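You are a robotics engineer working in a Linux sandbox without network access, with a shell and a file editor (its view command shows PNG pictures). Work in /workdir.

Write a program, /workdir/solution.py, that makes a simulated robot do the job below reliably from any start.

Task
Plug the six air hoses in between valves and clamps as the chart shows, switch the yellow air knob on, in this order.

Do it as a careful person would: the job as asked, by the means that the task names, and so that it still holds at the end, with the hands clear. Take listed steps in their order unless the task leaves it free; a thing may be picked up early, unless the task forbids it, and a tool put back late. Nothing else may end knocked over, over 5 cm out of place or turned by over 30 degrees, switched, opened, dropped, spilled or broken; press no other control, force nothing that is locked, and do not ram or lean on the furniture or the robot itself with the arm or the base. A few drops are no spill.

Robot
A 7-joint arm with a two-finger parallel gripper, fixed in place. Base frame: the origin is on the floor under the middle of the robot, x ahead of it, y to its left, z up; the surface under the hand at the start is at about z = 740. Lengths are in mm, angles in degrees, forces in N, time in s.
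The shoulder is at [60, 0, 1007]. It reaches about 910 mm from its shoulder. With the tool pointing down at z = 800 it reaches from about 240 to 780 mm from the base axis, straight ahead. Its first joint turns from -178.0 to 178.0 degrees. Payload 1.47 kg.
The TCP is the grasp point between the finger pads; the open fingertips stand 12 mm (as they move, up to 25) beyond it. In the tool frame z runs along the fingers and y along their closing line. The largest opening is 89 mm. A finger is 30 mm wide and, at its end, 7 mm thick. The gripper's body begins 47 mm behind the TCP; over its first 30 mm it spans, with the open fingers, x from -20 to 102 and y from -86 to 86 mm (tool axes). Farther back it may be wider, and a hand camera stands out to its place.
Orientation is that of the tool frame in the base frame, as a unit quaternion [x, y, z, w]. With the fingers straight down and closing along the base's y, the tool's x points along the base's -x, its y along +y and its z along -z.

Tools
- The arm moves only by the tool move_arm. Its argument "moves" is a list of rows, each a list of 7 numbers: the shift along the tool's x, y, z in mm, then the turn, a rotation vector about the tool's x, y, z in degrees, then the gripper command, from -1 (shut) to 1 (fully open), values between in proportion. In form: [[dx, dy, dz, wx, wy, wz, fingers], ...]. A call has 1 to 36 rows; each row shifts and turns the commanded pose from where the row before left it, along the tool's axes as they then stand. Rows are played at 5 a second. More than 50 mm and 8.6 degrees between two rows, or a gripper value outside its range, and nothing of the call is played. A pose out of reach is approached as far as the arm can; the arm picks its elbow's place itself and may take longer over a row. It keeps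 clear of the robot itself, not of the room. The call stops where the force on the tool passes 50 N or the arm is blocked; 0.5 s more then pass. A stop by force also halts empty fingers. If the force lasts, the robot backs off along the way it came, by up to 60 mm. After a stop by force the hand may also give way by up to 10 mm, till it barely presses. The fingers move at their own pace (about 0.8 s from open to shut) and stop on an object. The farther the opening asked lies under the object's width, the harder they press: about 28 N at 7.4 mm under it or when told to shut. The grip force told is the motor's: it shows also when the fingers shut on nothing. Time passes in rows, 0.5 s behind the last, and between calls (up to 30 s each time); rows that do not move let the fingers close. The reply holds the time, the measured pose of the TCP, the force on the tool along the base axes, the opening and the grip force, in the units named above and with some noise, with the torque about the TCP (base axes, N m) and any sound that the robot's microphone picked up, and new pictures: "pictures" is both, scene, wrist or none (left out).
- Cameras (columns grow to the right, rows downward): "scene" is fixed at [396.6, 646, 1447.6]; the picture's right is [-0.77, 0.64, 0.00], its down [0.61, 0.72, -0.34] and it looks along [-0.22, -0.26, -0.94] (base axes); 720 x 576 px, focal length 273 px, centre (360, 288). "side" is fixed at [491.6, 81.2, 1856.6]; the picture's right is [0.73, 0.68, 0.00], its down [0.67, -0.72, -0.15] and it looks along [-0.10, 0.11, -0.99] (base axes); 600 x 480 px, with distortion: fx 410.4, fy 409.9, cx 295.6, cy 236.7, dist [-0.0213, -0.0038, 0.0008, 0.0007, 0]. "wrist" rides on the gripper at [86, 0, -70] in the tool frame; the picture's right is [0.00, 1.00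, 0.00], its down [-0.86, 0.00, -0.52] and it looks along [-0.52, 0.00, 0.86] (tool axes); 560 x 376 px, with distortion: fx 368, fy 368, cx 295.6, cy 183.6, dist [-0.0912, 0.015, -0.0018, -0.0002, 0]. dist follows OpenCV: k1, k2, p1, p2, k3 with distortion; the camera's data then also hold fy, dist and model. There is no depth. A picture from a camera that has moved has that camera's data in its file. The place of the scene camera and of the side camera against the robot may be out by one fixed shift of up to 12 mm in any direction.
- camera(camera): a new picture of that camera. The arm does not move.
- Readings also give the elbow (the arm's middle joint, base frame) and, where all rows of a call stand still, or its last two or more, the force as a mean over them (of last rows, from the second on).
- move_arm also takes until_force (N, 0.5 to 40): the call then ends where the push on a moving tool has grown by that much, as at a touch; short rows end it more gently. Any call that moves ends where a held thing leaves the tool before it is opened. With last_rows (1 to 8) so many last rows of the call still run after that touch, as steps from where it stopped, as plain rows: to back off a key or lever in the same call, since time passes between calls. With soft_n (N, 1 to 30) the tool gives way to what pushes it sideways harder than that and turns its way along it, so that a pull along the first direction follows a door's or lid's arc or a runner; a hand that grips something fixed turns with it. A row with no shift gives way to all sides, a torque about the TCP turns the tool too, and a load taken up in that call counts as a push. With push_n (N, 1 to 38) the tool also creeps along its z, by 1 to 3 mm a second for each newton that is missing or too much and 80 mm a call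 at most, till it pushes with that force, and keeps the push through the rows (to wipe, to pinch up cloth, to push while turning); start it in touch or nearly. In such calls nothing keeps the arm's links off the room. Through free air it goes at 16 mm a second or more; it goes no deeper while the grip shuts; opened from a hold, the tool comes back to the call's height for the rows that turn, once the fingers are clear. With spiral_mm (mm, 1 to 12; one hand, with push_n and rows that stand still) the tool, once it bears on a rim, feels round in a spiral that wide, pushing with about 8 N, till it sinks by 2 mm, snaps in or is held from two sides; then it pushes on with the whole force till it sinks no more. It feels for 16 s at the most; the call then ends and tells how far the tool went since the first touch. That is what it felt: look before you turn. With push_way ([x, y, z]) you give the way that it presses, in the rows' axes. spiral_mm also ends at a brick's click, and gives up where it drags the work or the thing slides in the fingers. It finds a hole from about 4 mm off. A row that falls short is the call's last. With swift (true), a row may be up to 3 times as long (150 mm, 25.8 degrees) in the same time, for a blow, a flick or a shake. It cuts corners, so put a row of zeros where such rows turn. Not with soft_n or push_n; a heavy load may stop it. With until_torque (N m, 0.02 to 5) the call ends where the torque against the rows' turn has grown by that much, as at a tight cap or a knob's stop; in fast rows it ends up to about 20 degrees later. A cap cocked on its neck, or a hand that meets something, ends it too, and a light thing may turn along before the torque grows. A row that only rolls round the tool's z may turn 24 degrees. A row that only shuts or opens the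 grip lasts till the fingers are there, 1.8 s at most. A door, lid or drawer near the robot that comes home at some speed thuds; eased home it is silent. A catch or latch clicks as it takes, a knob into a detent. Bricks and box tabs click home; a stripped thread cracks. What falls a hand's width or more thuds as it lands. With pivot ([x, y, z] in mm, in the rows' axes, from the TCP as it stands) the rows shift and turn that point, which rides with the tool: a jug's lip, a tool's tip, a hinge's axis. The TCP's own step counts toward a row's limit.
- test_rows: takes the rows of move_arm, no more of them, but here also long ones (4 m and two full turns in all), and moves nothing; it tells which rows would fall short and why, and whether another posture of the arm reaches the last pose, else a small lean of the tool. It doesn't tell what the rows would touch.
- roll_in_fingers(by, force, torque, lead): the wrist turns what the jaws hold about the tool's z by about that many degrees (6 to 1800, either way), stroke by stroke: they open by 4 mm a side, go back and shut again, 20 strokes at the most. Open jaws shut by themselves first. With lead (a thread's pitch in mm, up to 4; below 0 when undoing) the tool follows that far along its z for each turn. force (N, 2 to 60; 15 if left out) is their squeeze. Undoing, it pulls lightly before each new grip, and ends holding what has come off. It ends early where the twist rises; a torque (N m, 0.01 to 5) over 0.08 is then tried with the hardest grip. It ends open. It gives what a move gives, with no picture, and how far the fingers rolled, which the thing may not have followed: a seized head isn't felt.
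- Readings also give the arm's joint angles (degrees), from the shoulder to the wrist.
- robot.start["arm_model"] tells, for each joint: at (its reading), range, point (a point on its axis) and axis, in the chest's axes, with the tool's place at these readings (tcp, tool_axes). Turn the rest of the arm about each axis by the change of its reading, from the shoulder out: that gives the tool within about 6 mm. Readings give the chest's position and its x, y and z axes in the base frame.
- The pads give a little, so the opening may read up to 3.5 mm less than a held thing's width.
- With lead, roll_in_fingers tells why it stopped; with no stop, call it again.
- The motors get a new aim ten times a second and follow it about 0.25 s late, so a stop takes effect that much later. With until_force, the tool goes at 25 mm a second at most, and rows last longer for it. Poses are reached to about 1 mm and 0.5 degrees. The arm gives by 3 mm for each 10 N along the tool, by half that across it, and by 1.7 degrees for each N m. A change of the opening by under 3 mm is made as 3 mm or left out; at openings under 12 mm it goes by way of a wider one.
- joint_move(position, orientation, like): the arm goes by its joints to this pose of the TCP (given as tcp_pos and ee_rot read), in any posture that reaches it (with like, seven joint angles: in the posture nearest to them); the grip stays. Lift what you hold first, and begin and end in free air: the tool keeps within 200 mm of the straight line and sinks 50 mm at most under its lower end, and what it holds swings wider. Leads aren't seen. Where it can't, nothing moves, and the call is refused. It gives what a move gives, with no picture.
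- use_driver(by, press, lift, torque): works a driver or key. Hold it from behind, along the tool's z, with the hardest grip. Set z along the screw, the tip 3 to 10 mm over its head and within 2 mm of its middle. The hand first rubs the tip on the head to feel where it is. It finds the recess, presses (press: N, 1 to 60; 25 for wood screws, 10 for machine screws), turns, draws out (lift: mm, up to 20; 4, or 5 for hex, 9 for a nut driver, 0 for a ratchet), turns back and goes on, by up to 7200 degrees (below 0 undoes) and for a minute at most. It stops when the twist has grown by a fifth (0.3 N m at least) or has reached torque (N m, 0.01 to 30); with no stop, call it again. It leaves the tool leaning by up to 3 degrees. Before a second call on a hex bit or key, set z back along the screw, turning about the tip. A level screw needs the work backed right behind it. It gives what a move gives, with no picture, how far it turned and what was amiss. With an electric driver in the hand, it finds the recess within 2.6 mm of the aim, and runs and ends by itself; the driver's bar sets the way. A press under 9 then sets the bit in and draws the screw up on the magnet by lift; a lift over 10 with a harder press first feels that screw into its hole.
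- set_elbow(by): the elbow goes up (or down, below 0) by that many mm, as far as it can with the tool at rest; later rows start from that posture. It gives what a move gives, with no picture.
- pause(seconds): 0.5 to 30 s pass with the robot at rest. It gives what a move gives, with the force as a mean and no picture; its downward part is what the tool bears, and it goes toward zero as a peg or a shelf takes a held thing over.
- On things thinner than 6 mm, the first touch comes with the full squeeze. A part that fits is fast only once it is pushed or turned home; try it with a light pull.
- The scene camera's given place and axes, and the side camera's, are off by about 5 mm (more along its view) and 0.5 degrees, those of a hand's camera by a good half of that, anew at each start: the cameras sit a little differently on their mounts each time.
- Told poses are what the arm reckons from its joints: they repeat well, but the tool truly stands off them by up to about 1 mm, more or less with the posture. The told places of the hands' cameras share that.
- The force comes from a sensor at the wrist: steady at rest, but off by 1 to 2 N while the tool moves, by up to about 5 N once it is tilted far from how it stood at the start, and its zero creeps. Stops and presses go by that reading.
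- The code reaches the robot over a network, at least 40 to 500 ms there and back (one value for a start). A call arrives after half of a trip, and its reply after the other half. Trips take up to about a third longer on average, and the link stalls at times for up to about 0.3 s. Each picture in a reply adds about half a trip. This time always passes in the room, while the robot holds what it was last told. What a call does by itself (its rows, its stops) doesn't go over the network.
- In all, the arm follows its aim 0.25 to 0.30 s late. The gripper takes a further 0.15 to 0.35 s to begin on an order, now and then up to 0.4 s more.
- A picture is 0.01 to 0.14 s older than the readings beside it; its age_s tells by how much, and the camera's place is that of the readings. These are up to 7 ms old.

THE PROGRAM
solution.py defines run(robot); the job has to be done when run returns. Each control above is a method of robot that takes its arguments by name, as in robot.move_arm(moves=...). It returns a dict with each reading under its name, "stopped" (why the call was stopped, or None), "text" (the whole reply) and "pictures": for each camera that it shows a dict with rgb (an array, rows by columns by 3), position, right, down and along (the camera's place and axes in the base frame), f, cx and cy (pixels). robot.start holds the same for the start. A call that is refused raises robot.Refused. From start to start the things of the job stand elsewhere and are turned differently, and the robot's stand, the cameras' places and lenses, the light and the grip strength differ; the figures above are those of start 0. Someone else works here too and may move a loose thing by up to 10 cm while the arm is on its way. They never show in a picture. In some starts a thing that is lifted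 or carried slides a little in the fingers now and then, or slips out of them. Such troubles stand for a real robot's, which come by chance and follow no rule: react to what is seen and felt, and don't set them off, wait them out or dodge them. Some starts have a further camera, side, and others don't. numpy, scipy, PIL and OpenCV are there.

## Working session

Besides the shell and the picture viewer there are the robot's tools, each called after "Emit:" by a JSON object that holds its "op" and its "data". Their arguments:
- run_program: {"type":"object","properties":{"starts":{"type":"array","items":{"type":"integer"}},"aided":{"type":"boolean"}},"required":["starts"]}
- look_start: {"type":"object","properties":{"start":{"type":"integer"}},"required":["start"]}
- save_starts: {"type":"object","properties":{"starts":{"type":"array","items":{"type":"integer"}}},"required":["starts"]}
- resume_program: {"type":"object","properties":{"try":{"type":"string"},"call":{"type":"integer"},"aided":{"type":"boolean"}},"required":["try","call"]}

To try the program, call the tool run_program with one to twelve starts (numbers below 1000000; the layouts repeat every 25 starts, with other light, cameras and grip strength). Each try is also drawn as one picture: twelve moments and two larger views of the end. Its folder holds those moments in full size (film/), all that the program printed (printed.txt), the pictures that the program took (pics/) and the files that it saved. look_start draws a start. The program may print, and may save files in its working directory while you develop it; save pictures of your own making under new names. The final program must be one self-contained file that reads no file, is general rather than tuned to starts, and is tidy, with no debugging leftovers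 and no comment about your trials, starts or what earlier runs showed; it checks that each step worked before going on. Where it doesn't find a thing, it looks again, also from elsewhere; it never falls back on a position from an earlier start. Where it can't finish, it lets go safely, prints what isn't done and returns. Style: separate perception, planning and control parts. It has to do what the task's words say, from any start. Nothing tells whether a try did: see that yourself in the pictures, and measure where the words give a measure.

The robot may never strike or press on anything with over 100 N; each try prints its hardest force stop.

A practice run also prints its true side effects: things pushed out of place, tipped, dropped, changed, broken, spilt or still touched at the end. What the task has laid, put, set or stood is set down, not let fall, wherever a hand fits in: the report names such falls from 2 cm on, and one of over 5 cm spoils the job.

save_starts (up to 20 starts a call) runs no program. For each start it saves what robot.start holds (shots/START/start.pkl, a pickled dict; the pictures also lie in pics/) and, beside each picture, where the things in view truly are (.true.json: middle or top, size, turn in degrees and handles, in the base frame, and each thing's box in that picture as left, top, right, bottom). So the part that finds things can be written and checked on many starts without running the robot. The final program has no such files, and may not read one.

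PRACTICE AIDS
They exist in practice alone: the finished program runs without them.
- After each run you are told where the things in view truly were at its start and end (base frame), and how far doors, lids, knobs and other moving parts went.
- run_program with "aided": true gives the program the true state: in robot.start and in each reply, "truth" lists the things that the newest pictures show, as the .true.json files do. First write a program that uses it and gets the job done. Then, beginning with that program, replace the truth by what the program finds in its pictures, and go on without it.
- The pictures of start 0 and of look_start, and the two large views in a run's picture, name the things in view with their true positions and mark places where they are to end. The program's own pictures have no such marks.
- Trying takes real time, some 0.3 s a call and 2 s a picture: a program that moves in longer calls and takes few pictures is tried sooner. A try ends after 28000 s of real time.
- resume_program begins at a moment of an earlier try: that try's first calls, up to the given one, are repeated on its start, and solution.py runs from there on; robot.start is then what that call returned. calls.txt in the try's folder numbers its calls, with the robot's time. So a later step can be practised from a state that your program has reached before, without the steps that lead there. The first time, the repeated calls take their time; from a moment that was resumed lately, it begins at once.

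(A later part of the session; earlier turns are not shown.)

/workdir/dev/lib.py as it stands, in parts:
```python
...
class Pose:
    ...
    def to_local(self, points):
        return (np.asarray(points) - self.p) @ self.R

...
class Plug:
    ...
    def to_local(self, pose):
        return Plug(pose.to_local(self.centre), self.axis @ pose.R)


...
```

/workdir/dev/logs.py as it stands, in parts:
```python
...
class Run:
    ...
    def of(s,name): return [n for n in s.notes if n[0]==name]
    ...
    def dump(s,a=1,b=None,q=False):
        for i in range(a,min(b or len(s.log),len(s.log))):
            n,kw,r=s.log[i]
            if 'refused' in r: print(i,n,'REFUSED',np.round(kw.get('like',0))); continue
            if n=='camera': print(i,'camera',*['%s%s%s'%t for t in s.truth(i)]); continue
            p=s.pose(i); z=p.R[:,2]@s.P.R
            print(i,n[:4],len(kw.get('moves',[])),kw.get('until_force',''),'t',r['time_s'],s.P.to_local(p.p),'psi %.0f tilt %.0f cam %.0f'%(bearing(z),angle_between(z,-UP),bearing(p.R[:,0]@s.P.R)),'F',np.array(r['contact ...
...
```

Emit:
{"op": "run_program", "data": {"starts": [91,88,95,78,79,80,83,75,76,82,84,99], "aided": true}}

```text
start 91: the program ran to its end; ended at 1625 s after 668 calls; force stops 1, the hardest at 50 N; side effects: none; picture: runs/041_start91/film.png
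truly, at the start (base frame, mm): blue air hose middle [63.0, 528.0, 744.0]; blue hose plug middle [135.0, 438.0, 748.0], turned -73.0 degrees; blue hose plug middle [167.0, 478.0, 748.0], turned 6.0 degrees; blue air hose middle [173.0, 669.0, 744.0]; blue hose plug middle [223.0, 565.0, 748.0], turned -86.0 degrees; blue hose plug middle [263.0, 597.0, 748.0], turned 6.0 degrees; blue air hose middle [256.0, 654.0, 744.0]; blue hose plug middle [324.0, 556.0, 748.0], turned 33.0 degrees; blue hose plug middle [335.0, 607.0, 748.0], turned 46.0 degrees; red air hose middle [646.0, 28.0, 744.0]; red hose plug middle [545.0, 86.0, 748.0], turned 3.0 degrees; red hose plug middle [581.0, 124.0, 748.0], turned -84.0 degrees; red air hose middle [740.0, 119.0, 744.0]; red hose plug middle [627.0, 144.0, 748.0], turned 21.0 degrees; red hose plug middle [649.0, 191.0, 748.0], turned -66.0 degrees; red air hose middle [822.0, 213.0, 744.0]
truly, at the end (base frame, mm): blue air hose middle [449.0, 380.0, 893.0]; blue hose plug middle [459.0, 389.0, 797.0], turned -21.0 degrees; blue hose plug middle [380.0, 377.0, 800.0], turned 70.0 degrees; blue air hose middle [422.0, 411.0, 896.0]; blue hose plug middle [414.0, 343.0, 799.0], turned 102.0 degrees; blue hose plug middle [381.0, 468.0, 797.0], turned 41.0 degrees; blue air hose middle [487.0, 248.0, 849.0]; blue hose plug middle [539.0, 310.0, 797.0], turned 21.0 degrees; blue hose plug middle [448.0, 309.0, 799.0], turned 32.0 degrees; red air hose middle [454.0, 381.0, 896.0]; red hose plug middle [354.0, 350.0, 800.0], turned -77.0 degrees; red hose plug middle [509.0, 438.0, 797.0], turned 161.0 degrees; red air hose middle [499.0, 343.0, 892.0]; red hose plug middle [421.0, 282.0, 799.0], turned -106.0 degrees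; red hose plug middle [588.0, 359.0, 797.0], turned -96.0 degrees; red air hose middle [404.0, 418.0, 895.0]
Setback at the blue hose 3-C: the arm was stopped: stopped in row 3: the force on the tool passed its limit at 50 N (the readings are from after the stop); the commanded pose is now the measured one
Setback at the air knob: the fingers met something
Done: six hoses are plugged in and the air is on.
real 2801 cpu 142 robot 1625 calls 669

start 88: the program ran to its end; ended at 1465 s after 614 calls; force stops 0; side effects: none; picture: runs/041_start88/film.png
truly, at the start (base frame, mm): blue air hose middle [210.0, 432.0, 745.0]; blue hose plug middle [242.0, 320.0, 748.0], turned -30.0 degrees; blue hose plug middle [289.0, 347.0, 749.0], turned 131.0 degrees; blue air hose middle [256.0, 446.0, 746.0]; blue hose plug middle [366.0, 398.0, 748.0], turned 76.0 degrees; blue hose plug middle [370.0, 474.0, 748.0], turned 90.0 degrees; blue air hose middle [315.0, 597.0, 744.0]; blue hose plug middle [391.0, 510.0, 748.0], turned -71.0 degrees; blue hose plug middle [421.0, 552.0, 748.0], turned 8.0 degrees; red air hose middle [647.0, -128.0, 744.0]; red hose plug middle [589.0, -28.0, 748.0], turned -163.0 degrees; red hose plug middle [638.0, -13.0, 748.0], turned -153.0 degrees; red air hose middle [812.0, -26.0, 744.0]; red hose plug middle [702.0, 11.0, 748.0], turned 15.0 degrees; red hose plug middle [729.0, 55.0, 748.0], turned -72.0 degrees; red air hose middle [831.0, 66.0, 744.0]
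truly, at the end (base frame, mm): blue air hose middle [604.0, 201.0, 906.0]; blue hose plug middle [645.0, 204.0, 797.0], turned 32.0 degrees; blue hose plug middle [554.0, 203.0, 799.0], turned 15.0 degrees; blue air hose middle [517.0, 310.0, 898.0]; blue hose plug middle [487.0, 362.0, 797.0], turned -81.0 degrees; blue hose plug middle [520.0, 237.0, 800.0], turned -48.0 degrees; blue air hose middle [526.0, 301.0, 896.0]; blue hose plug middle [566.0, 283.0, 797.0], turned 127.0 degrees; blue hose plug middle [486.0, 271.0, 799.0], turned 73.0 degrees; red air hose middle [546.0, 288.0, 900.0]; red hose plug middle [459.0, 244.0, 799.0], turned -119.0 degrees; red hose plug middle [615.0, 332.0, 797.0], turned -168.0 degrees; red air hose middle [515.0, 317.0, 900.0]; red hose plug middle [493.0, 210.0, 799.0], turned -59.0 degrees; red hose plug middle [536.0, 411.0, 797.0], turned -135.0 degrees; red air hose middle [614.0, 228.0, 899.0]
REFUSED joint_move it found no way there; nothing moved
REFUSED joint_move it found no way there; nothing moved
Done: six hoses are plugged in and the air is on.
real 2513 cpu 121 robot 1465 calls 615

start 95: the program ran to its end; ended at 1641 s after 860 calls; force stops 0; side effects: hs blue3 a on the floor; hs blue3 b on the floor; picture: runs/041_start95/film.png
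truly, at the start (base frame, mm): blue air hose middle [349.0, 126.0, 744.0]; blue hose plug middle [318.0, 15.0, 748.0], turned -127.0 degrees; blue hose plug middle [370.0, 12.0, 748.0], turned -48.0 degrees; blue air hose middle [493.0, 163.0, 744.0]; blue hose plug middle [428.0, 62.0, 748.0], turned -157.0 degrees; blue hose plug middle [477.0, 52.0, 748.0], turned -150.0 degrees; blue air hose middle [617.0, 199.0, 746.0]; blue hose plug middle [559.0, 103.0, 748.0], turned 58.0 degrees; blue hose plug middle [595.0, 94.0, 750.0], turned 100.0 degrees; red air hose middle [317.0, -566.0, 744.0]; red hose plug middle [335.0, -451.0, 748.0], turned -66.0 degrees; red hose plug middle [383.0, -471.0, 748.0], turned -152.0 degrees; red air hose middle [463.0, -590.0, 744.0]; red hose plug middle [453.0, -473.0, 748.0], turned -78.0 degrees; red hose plug middle [484.0, -482.0, 748.0], turned -44.0 degrees; red air hose middle [583.0, -608.0, 746.0]
truly, at the end (base frame, mm): blue air hose middle [494.0, -165.0, 899.0]; blue hose plug middle [500.0, -88.0, 798.0], turned -132.0 degrees; blue hose plug middle [435.0, -200.0, 799.0], turned 3.0 degrees; blue air hose middle [484.0, -183.0, 902.0]; blue hose plug middle [435.0, -152.0, 799.0], turned 166.0 degrees; blue hose plug middle [500.0, -200.0, 797.0], turned 64.0 degrees; blue air hose middle [227.0, 210.0, 4.0]; blue hose plug middle [318.0, 298.0, 8.0], turned 12.0 degrees; blue hose plug middle [222.0, 328.0, 8.0], turned 31.0 degrees; red air hose middle [491.0, -186.0, 903.0]; red hose plug middle [397.0, -152.0, 799.0], turned -140.0 degrees; red hose plug middle [570.0, -200.0, 797.0], turned 53.0 degrees; red air hose middle [465.0, -591.0, 744.0]; red hose plug middle [469.0, -478.0, 748.0],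 turned -99.0 degrees; red hose plug middle [485.0, -481.0, 748.0], turned -118.0 degrees; red air hose middle [474.0, -121.0, 889.0]
Setback at the red hose 1-B: the fingers came down on something
REFUSED joint_move it found no way there; nothing moved
REFUSED joint_move it found no way there; nothing moved
REFUSED joint_move it found no way there; nothing moved
Setback at the blue hose 3-C: no blue hose was found
Setback at the blue hose 3-C: no blue hose was found
Setback at the blue hose 3-C: no blue hose was found
Setback at the blue hose 3-C: no blue hose was found
Setback at the blue hose 3-C: no blue hose was found
Setback at the blue hose 3-C: no blue hose was found
Setback at the blue hose 3-C: no blue hose was found
Setback at the blue hose 3-C: no blue hose was found
Setback at the blue hose 3-C: no blue hose was found
Setback at the blue hose 3-C: no blue hose was found
Setback at the blue hose 3-C: no blue hose was found
Setback at the blue hose 3-C: no blue hose was found
Setback at the blue hose 3-C: no blue hose was found
Setback at the blue hose 3-C: no blue hose was found
Gave up, as no blue hose was found. Not done: the blue hose 3-C, the red hose 3-C, the air knob.
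real 3109 cpu 192 robot 1641 calls 861

start 78: the program ran to its end; ended at 1382 s after 634 calls; force stops 0; side effects: none; picture: runs/041_start78/film.png
truly, at the start (base frame, mm): blue air hose middle [157.0, 427.0, 744.0]; blue hose plug middle [196.0, 319.0, 748.0], turned -92.0 degrees; blue hose plug middle [240.0, 347.0, 748.0], turned -13.0 degrees; blue air hose middle [239.0, 529.0, 744.0]; blue hose plug middle [275.0, 419.0, 748.0], turned -94.0 degrees; blue hose plug middle [319.0, 445.0, 748.0], turned -15.0 degrees; blue air hose middle [277.0, 620.0, 744.0]; blue hose plug middle [328.0, 516.0, 748.0], turned -86.0 degrees; blue hose plug middle [368.0, 549.0, 748.0], turned -7.0 degrees; red air hose middle [651.0, -67.0, 744.0]; red hose plug middle [555.0, -2.0, 748.0], turned -1.0 degrees; red hose plug middle [593.0, 33.0, 748.0], turned -88.0 degrees; red air hose middle [721.0, -23.0, 749.0]; red hose plug middle [645.0, 53.0, 750.0], turned -167.0 degrees; red hose plug middle [688.0, 83.0, 749.0], turned -160.0 degrees; red air hose middle [736.0, 51.0, 747.0]
truly, at the end (base frame, mm): blue air hose middle [465.0, 303.0, 898.0]; blue hose plug middle [416.0, 362.0, 797.0], turned -73.0 degrees; blue hose plug middle [449.0, 237.0, 799.0], turned -37.0 degrees; blue air hose middle [457.0, 275.0, 909.0]; blue hose plug middle [415.0, 271.0, 799.0], turned -145.0 degrees; blue hose plug middle [495.0, 283.0, 797.0], turned 128.0 degrees; blue air hose middle [539.0, 217.0, 903.0]; blue hose plug middle [574.0, 204.0, 797.0], turned 46.0 degrees; blue hose plug middle [483.0, 203.0, 800.0], turned 6.0 degrees; red air hose middle [483.0, 274.0, 898.0]; red hose plug middle [388.0, 244.0, 799.0], turned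 -107.0 degrees; red hose plug middle [545.0, 332.0, 797.0], turned 112.0 degrees; red air hose middle [544.0, 213.0, 891.0]; red hose plug middle [624.0, 253.0, 797.0], turned 143.0 degrees; red hose plug middle [457.0, 176.0, 801.0], turned 122.0 degrees; red air hose middle [447.0, 311.0, 896.0]
REFUSED joint_move it found no way there; nothing moved
Setback at the red hose 2-A: the loose plug stands where it cannot be taken
Done: six hoses are plugged in and the air is on.
real 2543 cpu 137 robot 1382 calls 635

start 79: the program ran to its end; ended at 1564 s after 654 calls; force stops 0; side effects: none; picture: runs/041_start79/film.png
truly, at the start (base frame, mm): blue air hose middle [153.0, 482.0, 744.0]; blue hose plug middle [228.0, 393.0, 748.0], turned -85.0 degrees; blue hose plug middle [258.0, 434.0, 748.0], turned 29.0 degrees; blue air hose middle [243.0, 510.0, 744.0]; blue hose plug middle [330.0, 432.0, 748.0], turned -66.0 degrees; blue hose plug middle [354.0, 479.0, 748.0], turned 19.0 degrees; blue air hose middle [267.0, 591.0, 744.0]; blue hose plug middle [370.0, 538.0, 748.0], turned -37.0 degrees; blue hose plug middle [382.0, 588.0, 748.0], turned 26.0 degrees; red air hose middle [658.0, -44.0, 746.0]; red hose plug middle [559.0, 20.0, 748.0], turned -122.0 degrees; red hose plug middle [600.0, 55.0, 749.0], turned -155.0 degrees; red air hose middle [725.0, -21.0, 746.0]; red hose plug middle [680.0, 86.0, 748.0], turned -10.0 degrees; red hose plug middle [730.0, 95.0, 748.0], turned -1.0 degrees; red air hose middle [815.0, 119.0, 744.0]
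truly, at the end (base frame, mm): blue air hose middle [567.0, 236.0, 907.0]; blue hose plug middle [609.0, 239.0, 798.0], turned 29.0 degrees; blue hose plug middle [518.0, 238.0, 799.0], turned -13.0 degrees; blue air hose middle [512.0, 331.0, 902.0]; blue hose plug middle [530.0, 318.0, 798.0], turned -64.0 degrees; blue hose plug middle [451.0, 306.0, 799.0], turned 73.0 degrees; blue air hose middle [495.0, 341.0, 901.0]; blue hose plug middle [451.0, 397.0, 797.0], turned -57.0 degrees; blue hose plug middle [484.0, 272.0, 799.0], turned -23.0 degrees; red air hose middle [508.0, 324.0, 898.0]; red hose plug middle [580.0, 367.0, 797.0], turned 163.0 degrees; red hose plug middle [424.0, 280.0, 799.0], turned 128.0 degrees; red air hose middle [479.0, 348.0, 894.0]; red hose plug middle [458.0, 246.0, 799.0], turned -42.0 degrees; red hose plug middle [501.0, 447.0, 797.0], turned -75.0 degrees; red air hose middle [574.0, 267.0, 902.0]
REFUSED joint_move it found no way there; nothing moved
Setback at the red hose 2-A: the arm was stopped: stopped in row 6: the held thing left the tool; the commanded pose is now the measured one
Setback at the red hose 3-C: the fingers met something
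Done: six hoses are plugged in and the air is on.
real 2706 cpu 150 robot 1563 calls 655

start 80: the program ran to its end; ended at 1289 s after 603 calls; force stops 0; side effects: none; picture: runs/041_start80/film.png
truly, at the start (base frame, mm): blue air hose middle [52.0, 543.0, 744.0]; blue hose plug middle [139.0, 467.0, 748.0], turned -63.0 degrees; blue hose plug middle [164.0, 512.0, 748.0], turned 16.0 degrees; blue air hose middle [150.0, 652.0, 744.0]; blue hose plug middle [214.0, 555.0, 748.0], turned -79.0 degrees; blue hose plug middle [250.0, 592.0, 748.0], turned 0.0 degrees; blue air hose middle [243.0, 724.0, 744.0]; blue hose plug middle [283.0, 615.0, 748.0], turned -92.0 degrees; blue hose plug middle [326.0, 643.0, 748.0], turned -13.0 degrees; red air hose middle [527.0, 3.0, 744.0]; red hose plug middle [477.0, 108.0, 748.0], turned -137.0 degrees; red hose plug middle [528.0, 119.0, 748.0], turned -147.0 degrees; red air hose middle [693.0, 146.0, 744.0]; red hose plug middle [588.0, 196.0, 748.0], turned 8.0 degrees; red hose plug middle [620.0, 236.0, 748.0], turned -79.0 degrees; red air hose middle [755.0, 262.0, 744.0]
truly, at the end (base frame, mm): blue air hose middle [408.0, 414.0, 904.0]; blue hose plug middle [424.0, 424.0, 797.0], turned -16.0 degrees; blue hose plug middle [345.0, 412.0, 800.0], turned 56.0 degrees; blue air hose middle [386.0, 442.0, 893.0]; blue hose plug middle [378.0, 378.0, 800.0], turned 64.0 degrees; blue hose plug middle [345.0, 503.0, 797.0], turned 24.0 degrees; blue air hose middle [464.0, 342.0, 907.0]; blue hose plug middle [503.0, 345.0, 797.0], turned 25.0 degrees; blue hose plug middle [412.0, 344.0, 799.0], turned 5.0 degrees; red air hose middle [408.0, 429.0, 898.0]; red hose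 plug middle [318.0, 386.0, 800.0], turned -76.0 degrees; red hose plug middle [474.0, 474.0, 797.0], turned 159.0 degrees; red air hose middle [473.0, 364.0, 901.0]; red hose plug middle [553.0, 394.0, 797.0], turned -124.0 degrees; red hose plug middle [386.0, 317.0, 800.0], turned -165.0 degrees; red air hose middle [366.0, 454.0, 893.0]
REFUSED joint_move it found no way there; nothing moved
Done: six hoses are plugged in and the air is on.
real 2390 cpu 126 robot 1288 calls 604

start 83: the program ran to its end; ended at 1620 s after 741 calls; force stops 0; side effects: none; picture: runs/041_start83/film.png
truly, at the start (base frame, mm): blue air hose middle [3.0, 573.0, 744.0]; blue hose plug middle [46.0, 466.0, 748.0], turned -90.0 degrees; blue hose plug middle [89.0, 495.0, 748.0], turned -11.0 degrees; blue air hose middle [114.0, 672.0, 746.0]; blue hose plug middle [105.0, 555.0, 748.0], turned 5.0 degrees; blue hose plug middle [157.0, 565.0, 749.0], turned 17.0 degrees; blue air hose middle [146.0, 687.0, 765.0]; blue hose plug middle [243.0, 633.0, 749.0], turned -121.0 degrees; blue hose plug middle [250.0, 652.0, 747.0], turned -112.0 degrees; red air hose middle [522.0, -29.0, 744.0]; red hose plug middle [432.0, 44.0, 748.0], turned -6.0 degrees; red hose plug middle [473.0, 76.0, 748.0], turned -93.0 degrees; red air hose middle [582.0, 98.0, 744.0]; red hose plug middle [515.0, 192.0, 748.0], turned -21.0 degrees; red hose plug middle [562.0, 212.0, 748.0], turned -108.0 degrees; red air hose middle [691.0, 188.0, 744.0]
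truly, at the end (base frame, mm): blue air hose middle [351.0, 407.0, 907.0]; blue hose plug middle [309.0, 377.0, 799.0], turned -148.0 degrees; blue hose plug middle [389.0, 389.0, 797.0], turned 41.0 degrees; blue air hose middle [373.0, 409.0, 873.0]; blue hose plug middle [342.0, 343.0, 800.0], turned 114.0 degrees; blue hose plug middle [310.0, 468.0, 797.0], turned 27.0 degrees; blue air hose middle [434.0, 327.0, 903.0]; blue hose plug middle [468.0, 310.0, 798.0], turned 33.0 degrees; blue hose plug middle [377.0, 309.0, 800.0], turned -19.0 degrees; red air hose middle [374.0, 389.0, 900.0]; red hose plug middle [282.0, 350.0, 799.0], turned -106.0 degrees; red hose plug middle [438.0, 438.0, 797.0], turned 145.0 degrees; red air hose middle [325.0, 419.0, 894.0]; red hose plug middle [316.0, 317.0, 800.0], turned -50.0 degrees; red hose plug middle [359.0, 517.0, 797.0], turned -54.0 degrees; red air hose middle [433.0, 321.0, 895.0]
Setback at the red hose 1-B: the loose plug stands where it cannot be taken
Setback at the blue hose 3-C: no blue hose came to lie so that it can be picked
Setback at the blue hose 3-C: the fingers came down on something
Done: six hoses are plugged in and the air is on.
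real 3005 cpu 213 robot 1620 calls 742

start 75: the program ran to its end; ended at 1904 s after 820 calls; force stops 0; side effects: none; picture: runs/041_start75/film.png
truly, at the start (base frame, mm): blue air hose middle [123.0, 468.0, 744.0]; blue hose plug middle [221.0, 406.0, 748.0], turned -54.0 degrees; blue hose plug middle [238.0, 455.0, 748.0], turned 25.0 degrees; blue air hose middle [276.0, 537.0, 746.0]; blue hose plug middle [333.0, 434.0, 748.0], turned -115.0 degrees; blue hose plug middle [369.0, 471.0, 748.0], turned -138.0 degrees; blue air hose middle [303.0, 601.0, 746.0]; blue hose plug middle [402.0, 543.0, 749.0], turned -145.0 degrees; blue hose plug middle [413.0, 572.0, 748.0], turned -88.0 degrees; red air hose middle [672.0, -39.0, 744.0]; red hose plug middle [573.0, 20.0, 748.0], turned 2.0 degrees; red hose plug middle [609.0, 58.0, 748.0], turned -84.0 degrees; red air hose middle [767.0, 29.0, 744.0]; red hose plug middle [662.0, 74.0, 748.0], turned 17.0 degrees; red hose plug middle [690.0, 117.0, 748.0], turned -65.0 degrees; red air hose middle [851.0, 70.0, 744.0]
truly, at the end (base frame, mm): blue air hose middle [505.0, 308.0, 907.0]; blue hose plug middle [530.0, 318.0, 797.0], turned -84.0 degrees; blue hose plug middle [451.0, 306.0, 799.0], turned 73.0 degrees; blue air hose middle [476.0, 336.0, 908.0]; blue hose plug middle [451.0, 397.0, 797.0], turned -60.0 degrees; blue hose plug middle [484.0, 272.0, 799.0], turned 32.0 degrees; blue air hose middle [568.0, 236.0, 907.0]; blue hose plug middle [609.0, 239.0, 798.0], turned 35.0 degrees; blue hose plug middle [518.0, 238.0, 799.0], turned 3.0 degrees; red air hose middle [467.0, 347.0, 895.0]; red hose plug middle [458.0, 245.0, 799.0], turned -46.0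 degrees; red hose plug middle [500.0, 446.0, 797.0], turned -65.0 degrees; red air hose middle [575.0, 257.0, 901.0]; red hose plug middle [492.0, 212.0, 799.0], turned 16.0 degrees; red hose plug middle [659.0, 288.0, 797.0], turned 78.0 degrees; red air hose middle [514.0, 314.0, 899.0]
Setback at the red hose 3-C: the fingers came down on something
Setback at the red hose 3-C: the fingers came down on something
Setback at the red hose 3-C: the fingers came down on something
Setback at the red hose 3-C: the fingers shut to 0 mm instead of 14 mm
Done: six hoses are plugged in and the air is on.
real 3199 cpu 207 robot 1904 calls 821

start 76: the program ran to its end; ended at 1463 s after 660 calls; force stops 0; side effects: none; picture: runs/041_start76/film.png
truly, at the start (base frame, mm): blue air hose middle [55.0, 512.0, 744.0]; blue hose plug middle [91.0, 402.0, 748.0], turned -93.0 degrees; blue hose plug middle [136.0, 429.0, 748.0], turned -14.0 degrees; blue air hose middle [145.0, 606.0, 744.0]; blue hose plug middle [173.0, 494.0, 748.0], turned -98.0 degrees; blue hose plug middle [219.0, 517.0, 748.0], turned -19.0 degrees; blue air hose middle [217.0, 671.0, 744.0]; blue hose plug middle [254.0, 561.0, 748.0], turned -93.0 degrees; blue hose plug middle [298.0, 588.0, 748.0], turned -14.0 degrees; red air hose middle [625.0, 5.0, 744.0]; red hose plug middle [513.0, 27.0, 748.0], turned 29.0 degrees; red hose plug middle [532.0, 75.0, 748.0], turned -44.0 degrees; red air hose middle [680.0, 84.0, 744.0]; red hose plug middle [575.0, 136.0, 748.0], turned -13.0 degrees; red hose plug middle [610.0, 175.0, 748.0], turned -90.0 degrees; red air hose middle [767.0, 155.0, 744.0]
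truly, at the end (base frame, mm): blue air hose middle [386.0, 373.0, 906.0]; blue hose plug middle [344.0, 341.0, 799.0], turned -150.0 degrees; blue hose plug middle [424.0, 354.0, 797.0], turned 71.0 degrees; blue air hose middle [461.0, 275.0, 907.0]; blue hose plug middle [503.0, 274.0, 797.0], turned 34.0 degrees; blue hose plug middle [412.0, 273.0, 799.0], turned -4.0 degrees; blue air hose middle [391.0, 376.0, 901.0]; blue hose plug middle [345.0, 433.0, 798.0], turned -71.0 degrees; blue hose plug middle [378.0, 308.0, 799.0], turned -34.0 degrees; red air hose middle [363.0, 383.0, 897.0]; red hose plug middle [351.0, 281.0, 799.0], turned -43.0 degrees; red hose plug middle [394.0, 482.0, 797.0], turned -88.0 degrees; red air hose middle [407.0, 355.0, 902.0]; red hose plug middle [318.0, 315.0, 800.0], turned -117.0 degrees; red hose plug middle [474.0, 403.0, 797.0], turned 105.0 degrees; red air hose middle [473.0, 295.0, 901.0]
REFUSED joint_move it found no way there; nothing moved
REFUSED joint_move it found no way there; nothing moved
REFUSED joint_move it found no way there; nothing moved
Setback at the red hose 2-A: the fingers met something
Setback at the red hose 2-A: the fingers met something
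REFUSED joint_move it found no way there; nothing moved
Done: six hoses are plugged in and the air is on.
real 2647 cpu 139 robot 1463 calls 661

start 82: the program ran to its end; ended at 1410 s after 599 calls; force stops 0; side effects: none; picture: runs/041_start82/film.png
truly, at the start (base frame, mm): blue air hose middle [143.0, 580.0, 744.0]; blue hose plug middle [162.0, 466.0, 748.0], turned -67.0 degrees; blue hose plug middle [210.0, 486.0, 748.0], turned -15.0 degrees; blue air hose middle [183.0, 659.0, 745.0]; blue hose plug middle [250.0, 571.0, 748.0], turned 140.0 degrees; blue hose plug middle [274.0, 602.0, 749.0], turned 169.0 degrees; blue air hose middle [306.0, 736.0, 744.0]; blue hose plug middle [333.0, 623.0, 748.0], turned -98.0 degrees; blue hose plug middle [379.0, 646.0, 748.0], turned -19.0 degrees; red air hose middle [597.0, -20.0, 744.0]; red hose plug middle [527.0, 73.0, 748.0], turned -20.0 degrees; red hose plug middle [575.0, 94.0, 748.0], turned -107.0 degrees; red air hose middle [635.0, 86.0, 744.0]; red hose plug middle [541.0, 154.0, 748.0], turned -3.0 degrees; red hose plug middle [581.0, 188.0, 748.0], turned -90.0 degrees; red air hose middle [742.0, 186.0, 744.0]
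truly, at the end (base frame, mm): blue air hose middle [430.0, 375.0, 908.0]; blue hose plug middle [460.0, 389.0, 797.0], turned -102.0 degrees; blue hose plug middle [380.0, 377.0, 799.0], turned 83.0 degrees; blue air hose middle [451.0, 400.0, 864.0]; blue hose plug middle [381.0, 468.0, 797.0], turned -139.0 degrees; blue hose plug middle [414.0, 343.0, 799.0], turned -113.0 degrees; blue air hose middle [494.0, 300.0, 897.0]; blue hose plug middle [539.0, 310.0, 797.0], turned 32.0 degrees; blue hose plug middle [448.0, 309.0, 799.0], turned -4.0 degrees; red air hose middle [448.0, 381.0, 897.0]; red hose plug middle [353.0, 350.0, 799.0], turned -112.0 degrees; red hose plug middle [509.0, 439.0, 797.0], turned 113.0 degrees; red air hose middle [391.0, 421.0, 890.0]; red hose plug middle [387.0, 316.0, 800.0], turned -51.0 degrees; red hose plug middle [430.0, 517.0, 797.0], turned -56.0 degrees; red air hose middle [505.0, 332.0, 902.0]
Done: six hoses are plugged in and the air is on.
real 2567 cpu 129 robot 1409 calls 600

start 84: the program ran to its end; ended at 1592 s after 715 calls; force stops 0; side effects: none; picture: runs/041_start84/film.png
truly, at the start (base frame, mm): blue air hose middle [52.0, 514.0, 744.0]; blue hose plug middle [114.0, 416.0, 748.0], turned -79.0 degrees; blue hose plug middle [150.0, 453.0, 748.0], turned 0.0 degrees; blue air hose middle [153.0, 641.0, 744.0]; blue hose plug middle [182.0, 530.0, 748.0], turned -112.0 degrees; blue hose plug middle [228.0, 552.0, 748.0], turned -12.0 degrees; blue air hose middle [248.0, 665.0, 744.0]; blue hose plug middle [310.0, 566.0, 748.0], turned -52.0 degrees; blue hose plug middle [345.0, 604.0, 748.0], turned 4.0 degrees; red air hose middle [554.0, -2.0, 746.0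]; red hose plug middle [447.0, 50.0, 748.0], turned -123.0 degrees; red hose plug middle [481.0, 80.0, 748.0], turned -107.0 degrees; red air hose middle [598.0, 58.0, 747.0]; red hose plug middle [524.0, 139.0, 749.0], turned 59.0 degrees; red hose plug middle [555.0, 170.0, 748.0], turned 19.0 degrees; red air hose middle [782.0, 188.0, 744.0]
truly, at the end (base frame, mm): blue air hose middle [398.0, 363.0, 908.0]; blue hose plug middle [345.0, 342.0, 799.0], turned -150.0 degrees; blue hose plug middle [424.0, 353.0, 797.0], turned 57.0 degrees; blue air hose middle [368.0, 384.0, 906.0]; blue hose plug middle [345.0, 433.0, 797.0], turned -57.0 degrees; blue hose plug middle [378.0, 308.0, 799.0], turned 69.0 degrees; blue air hose middle [467.0, 290.0, 902.0]; blue hose plug middle [503.0, 274.0, 798.0], turned 51.0 degrees; blue hose plug middle [412.0, 274.0, 800.0], turned 6.0 degrees; red air hose middle [366.0, 382.0, 897.0]; red hose plug middle [352.0, 281.0, 799.0], turned -47.0 degrees; red hose plug middle [394.0, 482.0, 797.0], turned -73.0 degrees; red air hose middle [468.0, 284.0, 896.0]; red hose plug middle [386.0, 247.0, 799.0], turned -31.0 degrees; red hose plug middle [553.0, 324.0, 797.0], turned -3.0 degrees; red air hose middle [414.0, 342.0, 895.0]
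Setback at the blue hose 2-A: the arm was stopped: stopped in row 6: the held thing left the tool; the commanded pose is now the measured one
REFUSED joint_move it found no way there; nothing moved
REFUSED joint_move it found no way there; nothing moved
Setback at the red hose 3-C: the loose plug stands where it cannot be taken
Done: six hoses are plugged in and the air is on.
real 2811 cpu 152 robot 1591 calls 716

start 99: the program ran to its end; ended at 1415 s after 591 calls; force stops 0; side effects: none; picture: runs/041_start99/film.png
truly, at the start (base frame, mm): blue air hose middle [161.0, 527.0, 744.0]; blue hose plug middle [239.0, 441.0, 748.0], turned -69.0 degrees; blue hose plug middle [269.0, 484.0, 748.0], turned 10.0 degrees; blue air hose middle [209.0, 599.0, 744.0]; blue hose plug middle [296.0, 522.0, 748.0], turned -64.0 degrees; blue hose plug middle [321.0, 567.0, 748.0], turned 15.0 degrees; blue air hose middle [295.0, 725.0, 744.0]; blue hose plug middle [353.0, 625.0, 748.0], turned -81.0 degrees; blue hose plug middle [391.0, 661.0, 748.0], turned -2.0 degrees; red air hose middle [647.0, -2.0, 744.0]; red hose plug middle [580.0, 92.0, 748.0], turned -22.0 degrees; red hose plug middle [628.0, 112.0, 748.0], turned -108.0 degrees; red air hose middle [749.0, 116.0, 744.0]; red hose plug middle [651.0, 175.0, 748.0], turned 9.0 degrees; red hose plug middle [685.0, 214.0, 748.0], turned -64.0 degrees; red air hose middle [811.0, 173.0, 744.0]
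truly, at the end (base frame, mm): blue air hose middle [488.0, 407.0, 897.0]; blue hose plug middle [530.0, 389.0, 797.0], turned 130.0 degrees; blue hose plug middle [451.0, 377.0, 799.0], turned 73.0 degrees; blue air hose middle [493.0, 413.0, 904.0]; blue hose plug middle [451.0, 468.0, 797.0], turned -43.0 degrees; blue hose plug middle [484.0, 343.0, 799.0], turned 0.0 degrees; blue air hose middle [580.0, 318.0, 898.0]; blue hose plug middle [609.0, 310.0, 797.0], turned 32.0 degrees; blue hose plug middle [519.0, 309.0, 799.0], turned 1.0 degrees; red air hose middle [503.0, 391.0, 889.0]; red hose plug middle [424.0, 350.0, 799.0], turned -79.0 degrees; red hose plug middle [580.0, 438.0, 797.0], turned -70.0 degrees; red air hose middle [473.0, 420.0, 892.0]; red hose plug middle [458.0, 316.0, 799.0], turned -47.0 degrees; red hose plug middle [500.0, 517.0, 797.0], turned -50.0 degrees; red air hose middle [576.0, 316.0, 888.0]
REFUSED joint_move it found no way there; nothing moved
REFUSED joint_move it found no way there; nothing moved
REFUSED joint_move it found no way there; nothing moved
REFUSED joint_move it found no way there; nothing moved
REFUSED joint_move it found no way there; nothing moved
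REFUSED joint_move it found no way there; nothing moved
REFUSED joint_move it found no way there; nothing moved
Done: six hoses are plugged in and the air is on.
real 2510 cpu 114 robot 1415 calls 592
```

```bash
cd /workdir/dev; python3 -c "
from logs import *
r=Run('041_start95')
last=None
for i,(n,kw,x) in enumerate(r.log[:480]):
    if n=='camera' or i==0:
        b=[(r.P.to_local(np.array(t['centre'])).round().astype(int).tolist()) for t in x.get('truth',[]) if 'blue hose plug' in t['name']]
        b=[p for p in b if p[2]<790]
        if b!=last: print(i,b)
        last=b
    if x.get('heard') and x['heard']!='snap': print(i,x['heard'])
print([(n[0],n[1]) for n in r.notes if n[0] in ('grasp','set_down','plug_in_first','plug_in_second','plan_fetch','plan_pick') and n[1]<480])
"
```

```text
0 [[-150, 214, 748], [-98, 212, 748], [-40, 262, 748], [9, 252, 748], [91, 303, 748], [127, 294, 750]]
30 [[-150, 214, 748], [-98, 212, 748], [-34, 122, 773], [91, 303, 748], [127, 294, 750]]
52 [[-150, 214, 748], [-98, 212, 748], [-32, 118, 773], [91, 303, 748], [127, 294, 750]]
66 [[-150, 214, 748], [-98, 212, 748], [91, 303, 748], [127, 294, 750]]
108 [[-27, 146, 773], [91, 303, 748], [127, 294, 750]]
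130 [[-23, 145, 773], [91, 303, 748], [127, 294, 750]]
148 [[91, 303, 748], [127, 294, 750]]
432 thud, thud
434 [[-151, 497, 8], [-247, 527, 8]]
[('plan_pick', 15), ('grasp', 15), ('plug_in_first', 12), ('plug_in_second', 50), ('plan_pick', 93), ('grasp', 93), ('plug_in_first', 90), ('plug_in_second', 128), ('plan_pick', 178), ('plan_fetch', 178), ('grasp', 178), ('plug_in_first', 176), ('plan_pick', 196), ('plan_fetch', 196), ('grasp', 196), ('set_down', 206), ('plan_pick', 213), ('grasp', 213), ('plug_in_first', 194), ('plug_in_second', 254), ('plan_pick', 304), ('plan_fetch', 304), ('grasp', 304), ('set_down', 314), ('plan_pick', 321), ('plan_fetch', 321), ('grasp', 321), ('set_down', 332), ('plan_pick', 339), ('grasp', 339), ('plug_in_first', 302), ('plug_in_second', 373), ('plan_pick', 417), ('plan_fetch', 417), ('grasp', 417), ('set_down', 428), ('plan_fetch', 457), ('plan_pick', 457), ('plan_fetch', 457), ('plug_in_first', 414), ('plug_in_first', 464)]
```

```bash
cd /workdir/dev; python3 -c "
from logs import *
r=Run('041_start91')
i=[i for i,(n,kw,x) in enumerate(r.log) if 'passed its limit' in (x.get('stopped') or '')][0]
r.dump(i-14,i+8,True)
print([(n[0],n[1],n[4]) for n in r.notes if i-60<n[1]<i+10])
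n=r.of('switch_air')[0]; r.dump(n[1],n[4]+22)
"
```

```text
435 move 1  t 1031.5 [  14.2 -107.2  822.4] psi -15 tilt 35 cam 168 F [-0.8  0.8  0.1] gap 28.1   [ 144  -44 -112  128 -106   30 -104]
436 move 13 6 t 1042.0 [ -53.5  -88.9 1039.1] psi -15 tilt 35 cam 168 F [-1.   0.6  0.1] gap 28.1   [ 101  -43  -56  136  -62   48 -136]
437 join 0  t 1043.7 [ -75.2  -70.3 1085.2] psi 1 tilt 36 cam 158 F [-1.3  0.6  0.3] gap 28.1   [  99  -52  -51  136  -52   51 -135]
438 join 0  t 1045.2 [-174.1 -107.9  972.4] psi -20 tilt 23 cam 160 F [-0.7  0.8 -0.3] gap 28.1   [  84  -56  -48  152  -56   59 -137]
439 move 1  t 1047.0 [-173.7 -107.8  972.7] psi -20 tilt 23 cam 160 F [-0.8  1.1 -0.4] gap 88.7   [  84  -56  -48  152  -56   59 -137]
440 camera b[ 32.   0. 798.]1 b[-32.  48. 801.]1 b[-32.  -0. 800.]1 b[ 33. 112. 798.]1 b[  33. -112.  798.]1 b[  18. -224.  761.]32 r[-70.  48. 801.]2 r[102.  -0. 798.]0
441 join 0  t 1050.9 [ -91.7 -338.2  996.5] psi 14 tilt 43 cam -62 F [-1.3  1.1  0.3] gap 88.7   [ 52   7 -60 117  59  55 -29]
442 camera b[ 32.   0. 798.]1 b[-32.  48. 801.]1 b[-32.  -0. 800.]1 b[ 33. 112. 798.]1 b[  33. -112.  798.]1 b[  18. -224.  761.]32 r[-70.  48. 801.]2 r[102.  -0. 798.]0
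443 join 0  t 1053.8 [  98.2  -80.2 1046.2] psi 56 tilt 1 cam 60 F [-0.4 -0.7 -0.1] gap 88.7   [ 64  44 -56  55  37  95 -84]
444 camera b[ 32.   0. 798.]1 b[-32.  48. 801.]1 b[-32.  -0. 800.]1 b[ 33. 112. 798.]1 b[  33. -112.  798.]1 b[  18. -224.  761.]32 r[-70.  48. 801.]2 r[102.  -0. 798.]0
445 join 0  t 1062.4 [ -36.  -183.8 1074.3] psi -37 tilt 43 cam -163 F [-0.9  0.6  0.1] gap 88.7   [ 109  -50  -61  128  -83   63 -155]
446 move 1  t 1064.2 [ -36.4 -184.3 1074.3] psi -37 tilt 43 cam -163 F [-0.6  0.6  0.2] gap 28.4   [ 109  -50  -61  128  -83   63 -156]
447 move 10  t 1067.0 [ -36.9 -183.5  834.2] psi -37 tilt 43 cam -163 F [-0.8  1.1  0.2] gap 28.4   [ 126  -52  -99  138 -122   51 -126]
448 camera b[ 32.   0. 798.]1 b[-32.  48. 801.]1 b[-32.  -0. 800.]1 b[ 33. 112. 798.]1 b[  33. -112.  798.]1 b[  18. -224.  761.]32 r[-70.  48. 801.]2 r[102.  -0. 798.]0
449 move 3  t 1069.3 [ -15.3 -198.6  809.4] psi -36 tilt 43 cam -162 F [-1.   0.7  2.3] gap 28.4  stopped in row 3: the force on the tool passed its limit at  [ 131  -57 -105  133 -126   51 -128]
450 move 1  t 1070.3 [ -15.5 -198.6  809.6] psi -36 tilt 43 cam -162 F [-0.8  0.4  0.7] gap 28.4   [ 131  -57 -105  133 -126   52 -127]
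451 move 15 6 t 1082.0 [ -54.3 -169.7 1060.3] psi -36 tilt 44 cam -162 F [-0.7  0.7 -0.2] gap 28.4   [ 104  -50  -58  134  -82   61 -154]
452 join 0  t 1083.8 [-195.3 -137.   969.2] psi -20 tilt 23 cam 160 F [-0.8  0.7  0.2] gap 28.4   [  79  -62  -50  154  -58   62 -141]
453 move 1  t 1085.6 [-194.8 -136.1  968.8] psi -20 tilt 23 cam 160 F [-0.4  0.3  0.4] gap 88.7   [  79  -62  -50  153  -57   62 -141]
454 camera b[ 32.   0. 798.]1 b[-32.  48. 801.]1 b[-32.  -0. 800.]1 b[ 33. 112. 798.]1 b[  33. -112.  798.]1 b[  18. -224.  761.]32 r[-70.  48. 801.]2 r[102.  -0. 798.]0
455 join 0  t 1089.7 [-112.8 -366.7  993. ] psi 13 tilt 43 cam -62 F [-1.6  0.6  0.4] gap 88.7   [ 37   9 -50 115  59  58 -32]
456 camera b[ 32.   0. 798.]1 b[-32.  48. 801.]1 b[-32.  -0. 800.]1 b[ 33. 112. 798.]1 b[  33. -112.  798.]1 b[  18. -224.  761.]32 r[-70.  48. 801.]2 r[102.  -0. 798.]0
[('set_down', 392, 396), ('find_hoses', 399, 399), ('plan_pick', 399, 399), ('fit_plug', 404, 404), ('shut_on', 407, 408), ('grasp', 399, 409), ('fit_held_plug', 416, 416), ('enter_port', 416, 429), ('push_home', 429, 434), ('seat_plug', 415, 435), ('withdraw', 435, 437), ('place', 399, 437), ('find_loose_plugs', 445, 445), ('trace_arch', 445, 445), ('plan_transfer', 445, 445), ('fit_plug', 449, 449), ('plug_in_second', 437, 450), ('withdraw', 450, 452), ('recover', 450, 452), ('plug_in_second', 452, 488)]
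621 join 0  t 1483.9 [  -6.1 -189.5 1376.1] psi -50 tilt 89 cam 39 F [-2.1  1.2 -0.1] gap 88.7   
622 join 0  t 1486.7 [-164.9 -159.3 1086. ] psi -6 tilt 79 cam 48 F [-3.2  1.1  0.3] gap 88.7   
623 join 0  t 1488.0 [-192.2 -129.4  956.7] psi 0 tilt 61 cam -0 F [-2.   0.8  1.1] gap 88.7   
624 camera b[ 32.   0. 798.]1 b[-32.  48. 801.]1 b[-32.  -0. 800.]1 b[ 33. 112. 798.]2 b[  32. -111.  798.]2 b[-32. -48. 800.]1 r[-70.  47. 801.]2 r[102.  -0. 798.]1 r[-70. -48. 800.]1 r[ 102. -112.  798.]2
625 join 0  t 1495.1 [-164.4 -242.6 1075.5] psi -22 tilt 54 cam -105 F [-1.7  1.1 -0.2] gap 88.7   
626 join 0  t 1498.3 [-130.  -170.  1048.4] psi 0 tilt 60 cam 180 F [-2.8  0.8 -0.4] gap 88.7   
627 move 1  t 1500.3 [-130.2 -169.8 1048.4] psi 0 tilt 60 cam -180 F [-2.3  0.8 -0.2] gap 28.4   
628 move 13 6 t 1511.1 [-104.5 -130.7  834.3] psi -0 tilt 60 cam -180 F [-2.5  0.4  0.1] gap 28.4   
629 move 1  t 1512.2 [ -95.8 -130.4  827.9] psi -0 tilt 60 cam -180 F [-3.   0.8  0.2] gap 28.4   
630 move 8 4 t 1514.7 [ -74.6 -129.6  816.9] psi 0 tilt 60 cam -180 F [-3.1  0.7 -0.2] gap 28.4  stopped in row 8: the force on the tool changed by as much a 
631 move 1  t 1515.7 [ -74.8 -129.8  817.1] psi 0 tilt 60 cam 180 F [-3.3  0.8 -0.3] gap 28.4   
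632 move 14 6 t 1527.0 [-178.4 -130.3 1017.1] psi 0 tilt 60 cam -180 F [-2.5  1.4  0.2] gap 28.4   
633 join 0  t 1529.2 [-214.4  -85.7 1068. ] psi 20 tilt 23 cam -160 F [-1.3 -0.4  0.1] gap 28.4   
634 move 1  t 1531.2 [-214.4  -85.7 1067.8] psi 20 tilt 23 cam -160 F [-1.4  0.1 -0.3] gap 88.7   
635 camera b[ 32.   0. 798.]1 b[-32.  48. 801.]1 b[-32.  -0. 800.]1 b[ 33. 112. 798.]2 b[  33. -112.  798.]1 b[-32. -48. 800.]1 r[-70.  47. 801.]2 r[102.  -0. 798.]1 r[-70. -48. 800.]1 r[ 102. -112.  798.]2
636 join 0  t 1534.6 [-145.4  213.5 1044.2] psi -21 tilt 54 cam 62 F [-1.9  1.1  0.2] gap 88.7   
637 camera b[ 32.   0. 798.]1 b[-32.  48. 801.]1 b[-32.  -0. 800.]1 b[ 33. 112. 798.]2 b[  33. -112.  798.]1 b[-32. -48. 800.]1 r[-70.  47. 801.]2 r[102.  -0. 798.]1 r[-70. -48. 800.]1 r[ 102. -112.  798.]2
638 join 0  t 1537.6 [  12.9 -161.9 1135.5] psi 41 tilt 35 cam -21 F [-1.3  0.5  0. ] gap 88.7   
639 camera b[ 32.   0. 798.]1 b[-32.  48. 801.]1 b[-32.  -0. 800.]1 b[ 33. 112. 798.]2 b[  33. -112.  798.]1 b[-32. -48. 800.]1 r[-70.  47. 801.]2 r[102.  -0. 798.]1 r[-70. -48. 800.]1 r[ 102. -112.  798.]2
640 join 0  t 1545.5 [-109.2 -383.8 1001.9] psi -34 tilt 42 cam -48 F [-1.3  0.8 -0.2] gap 88.7   
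641 join 0  t 1547.5 [-276.2 -251.1  860.8] psi -22 tilt 46 cam -58 F [-1.8  0.6 -0.1] gap 88.7   
642 join 0  t 1549.2 [-191.9 -130.5  956.9] psi -0 tilt 61 cam -0 F [-2.5  0.8  0.2] gap 88.7   
643 camera b[ 32.   0. 798.]1 b[-32.  48. 801.]1 b[-32.  -0. 800.]1 b[ 33. 112. 798.]2 b[  33. -112.  798.]1 b[-32. -48. 800.]1 r[-70.  47. 801.]2 r[102.  -0. 798.]1 r[-70. -48. 800.]1 r[ 102. -112.  798.]2
644 join 0  t 1554.2 [-195.5 -214.4 1030.1] psi -10 tilt 71 cam -35 F [-2.3  1.7  0.2] gap 88.7   
645 join 0  t 1557.7 [-158.1 -263.5 1108.5] psi -9 tilt 68 cam -14 F [-2.8  1.4  0.7] gap 88.7   
646 join 0  t 1561.1 [-133.  -130.1 1034.2] psi -0 tilt 70 cam -1 F [-2.9  1.3  0.2] gap 88.7   
647 move 1  t 1562.9 [-133.  -130.1 1034.4] psi -0 tilt 70 cam -1 F [-2.9  1.2  0.4] gap 28.1   
648 move 12 6 t 1572.9 [-104.9 -129.8  824.7] psi 0 tilt 70 cam 0 F [-3.1  1.6  0.1] gap 28.1   
649 move 1  t 1574.0 [ -95.  -130.6  821.3] psi 0 tilt 70 cam 0 F [-2.5  1.1  0.2] gap 28.1   
650 move 8 4 t 1576.5 [ -68.1 -129.8  810. ] psi -0 tilt 70 cam 1 F [-3.5  0.8  0.4] gap 28.1   
651 move 1  t 1578.2 [ -68.3 -129.6  810.3] psi -0 tilt 70 cam 0 F [-3.5  1.3  0.1] gap 11.9   
652 move 35  t 1586.2 [ -61.8 -136.1  810. ] psi 91 tilt 70 cam 90 F [-2.2 -0.6  0.5] gap 11.9 click stopped in row 35: the torque grew by the amount asked; the  
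```

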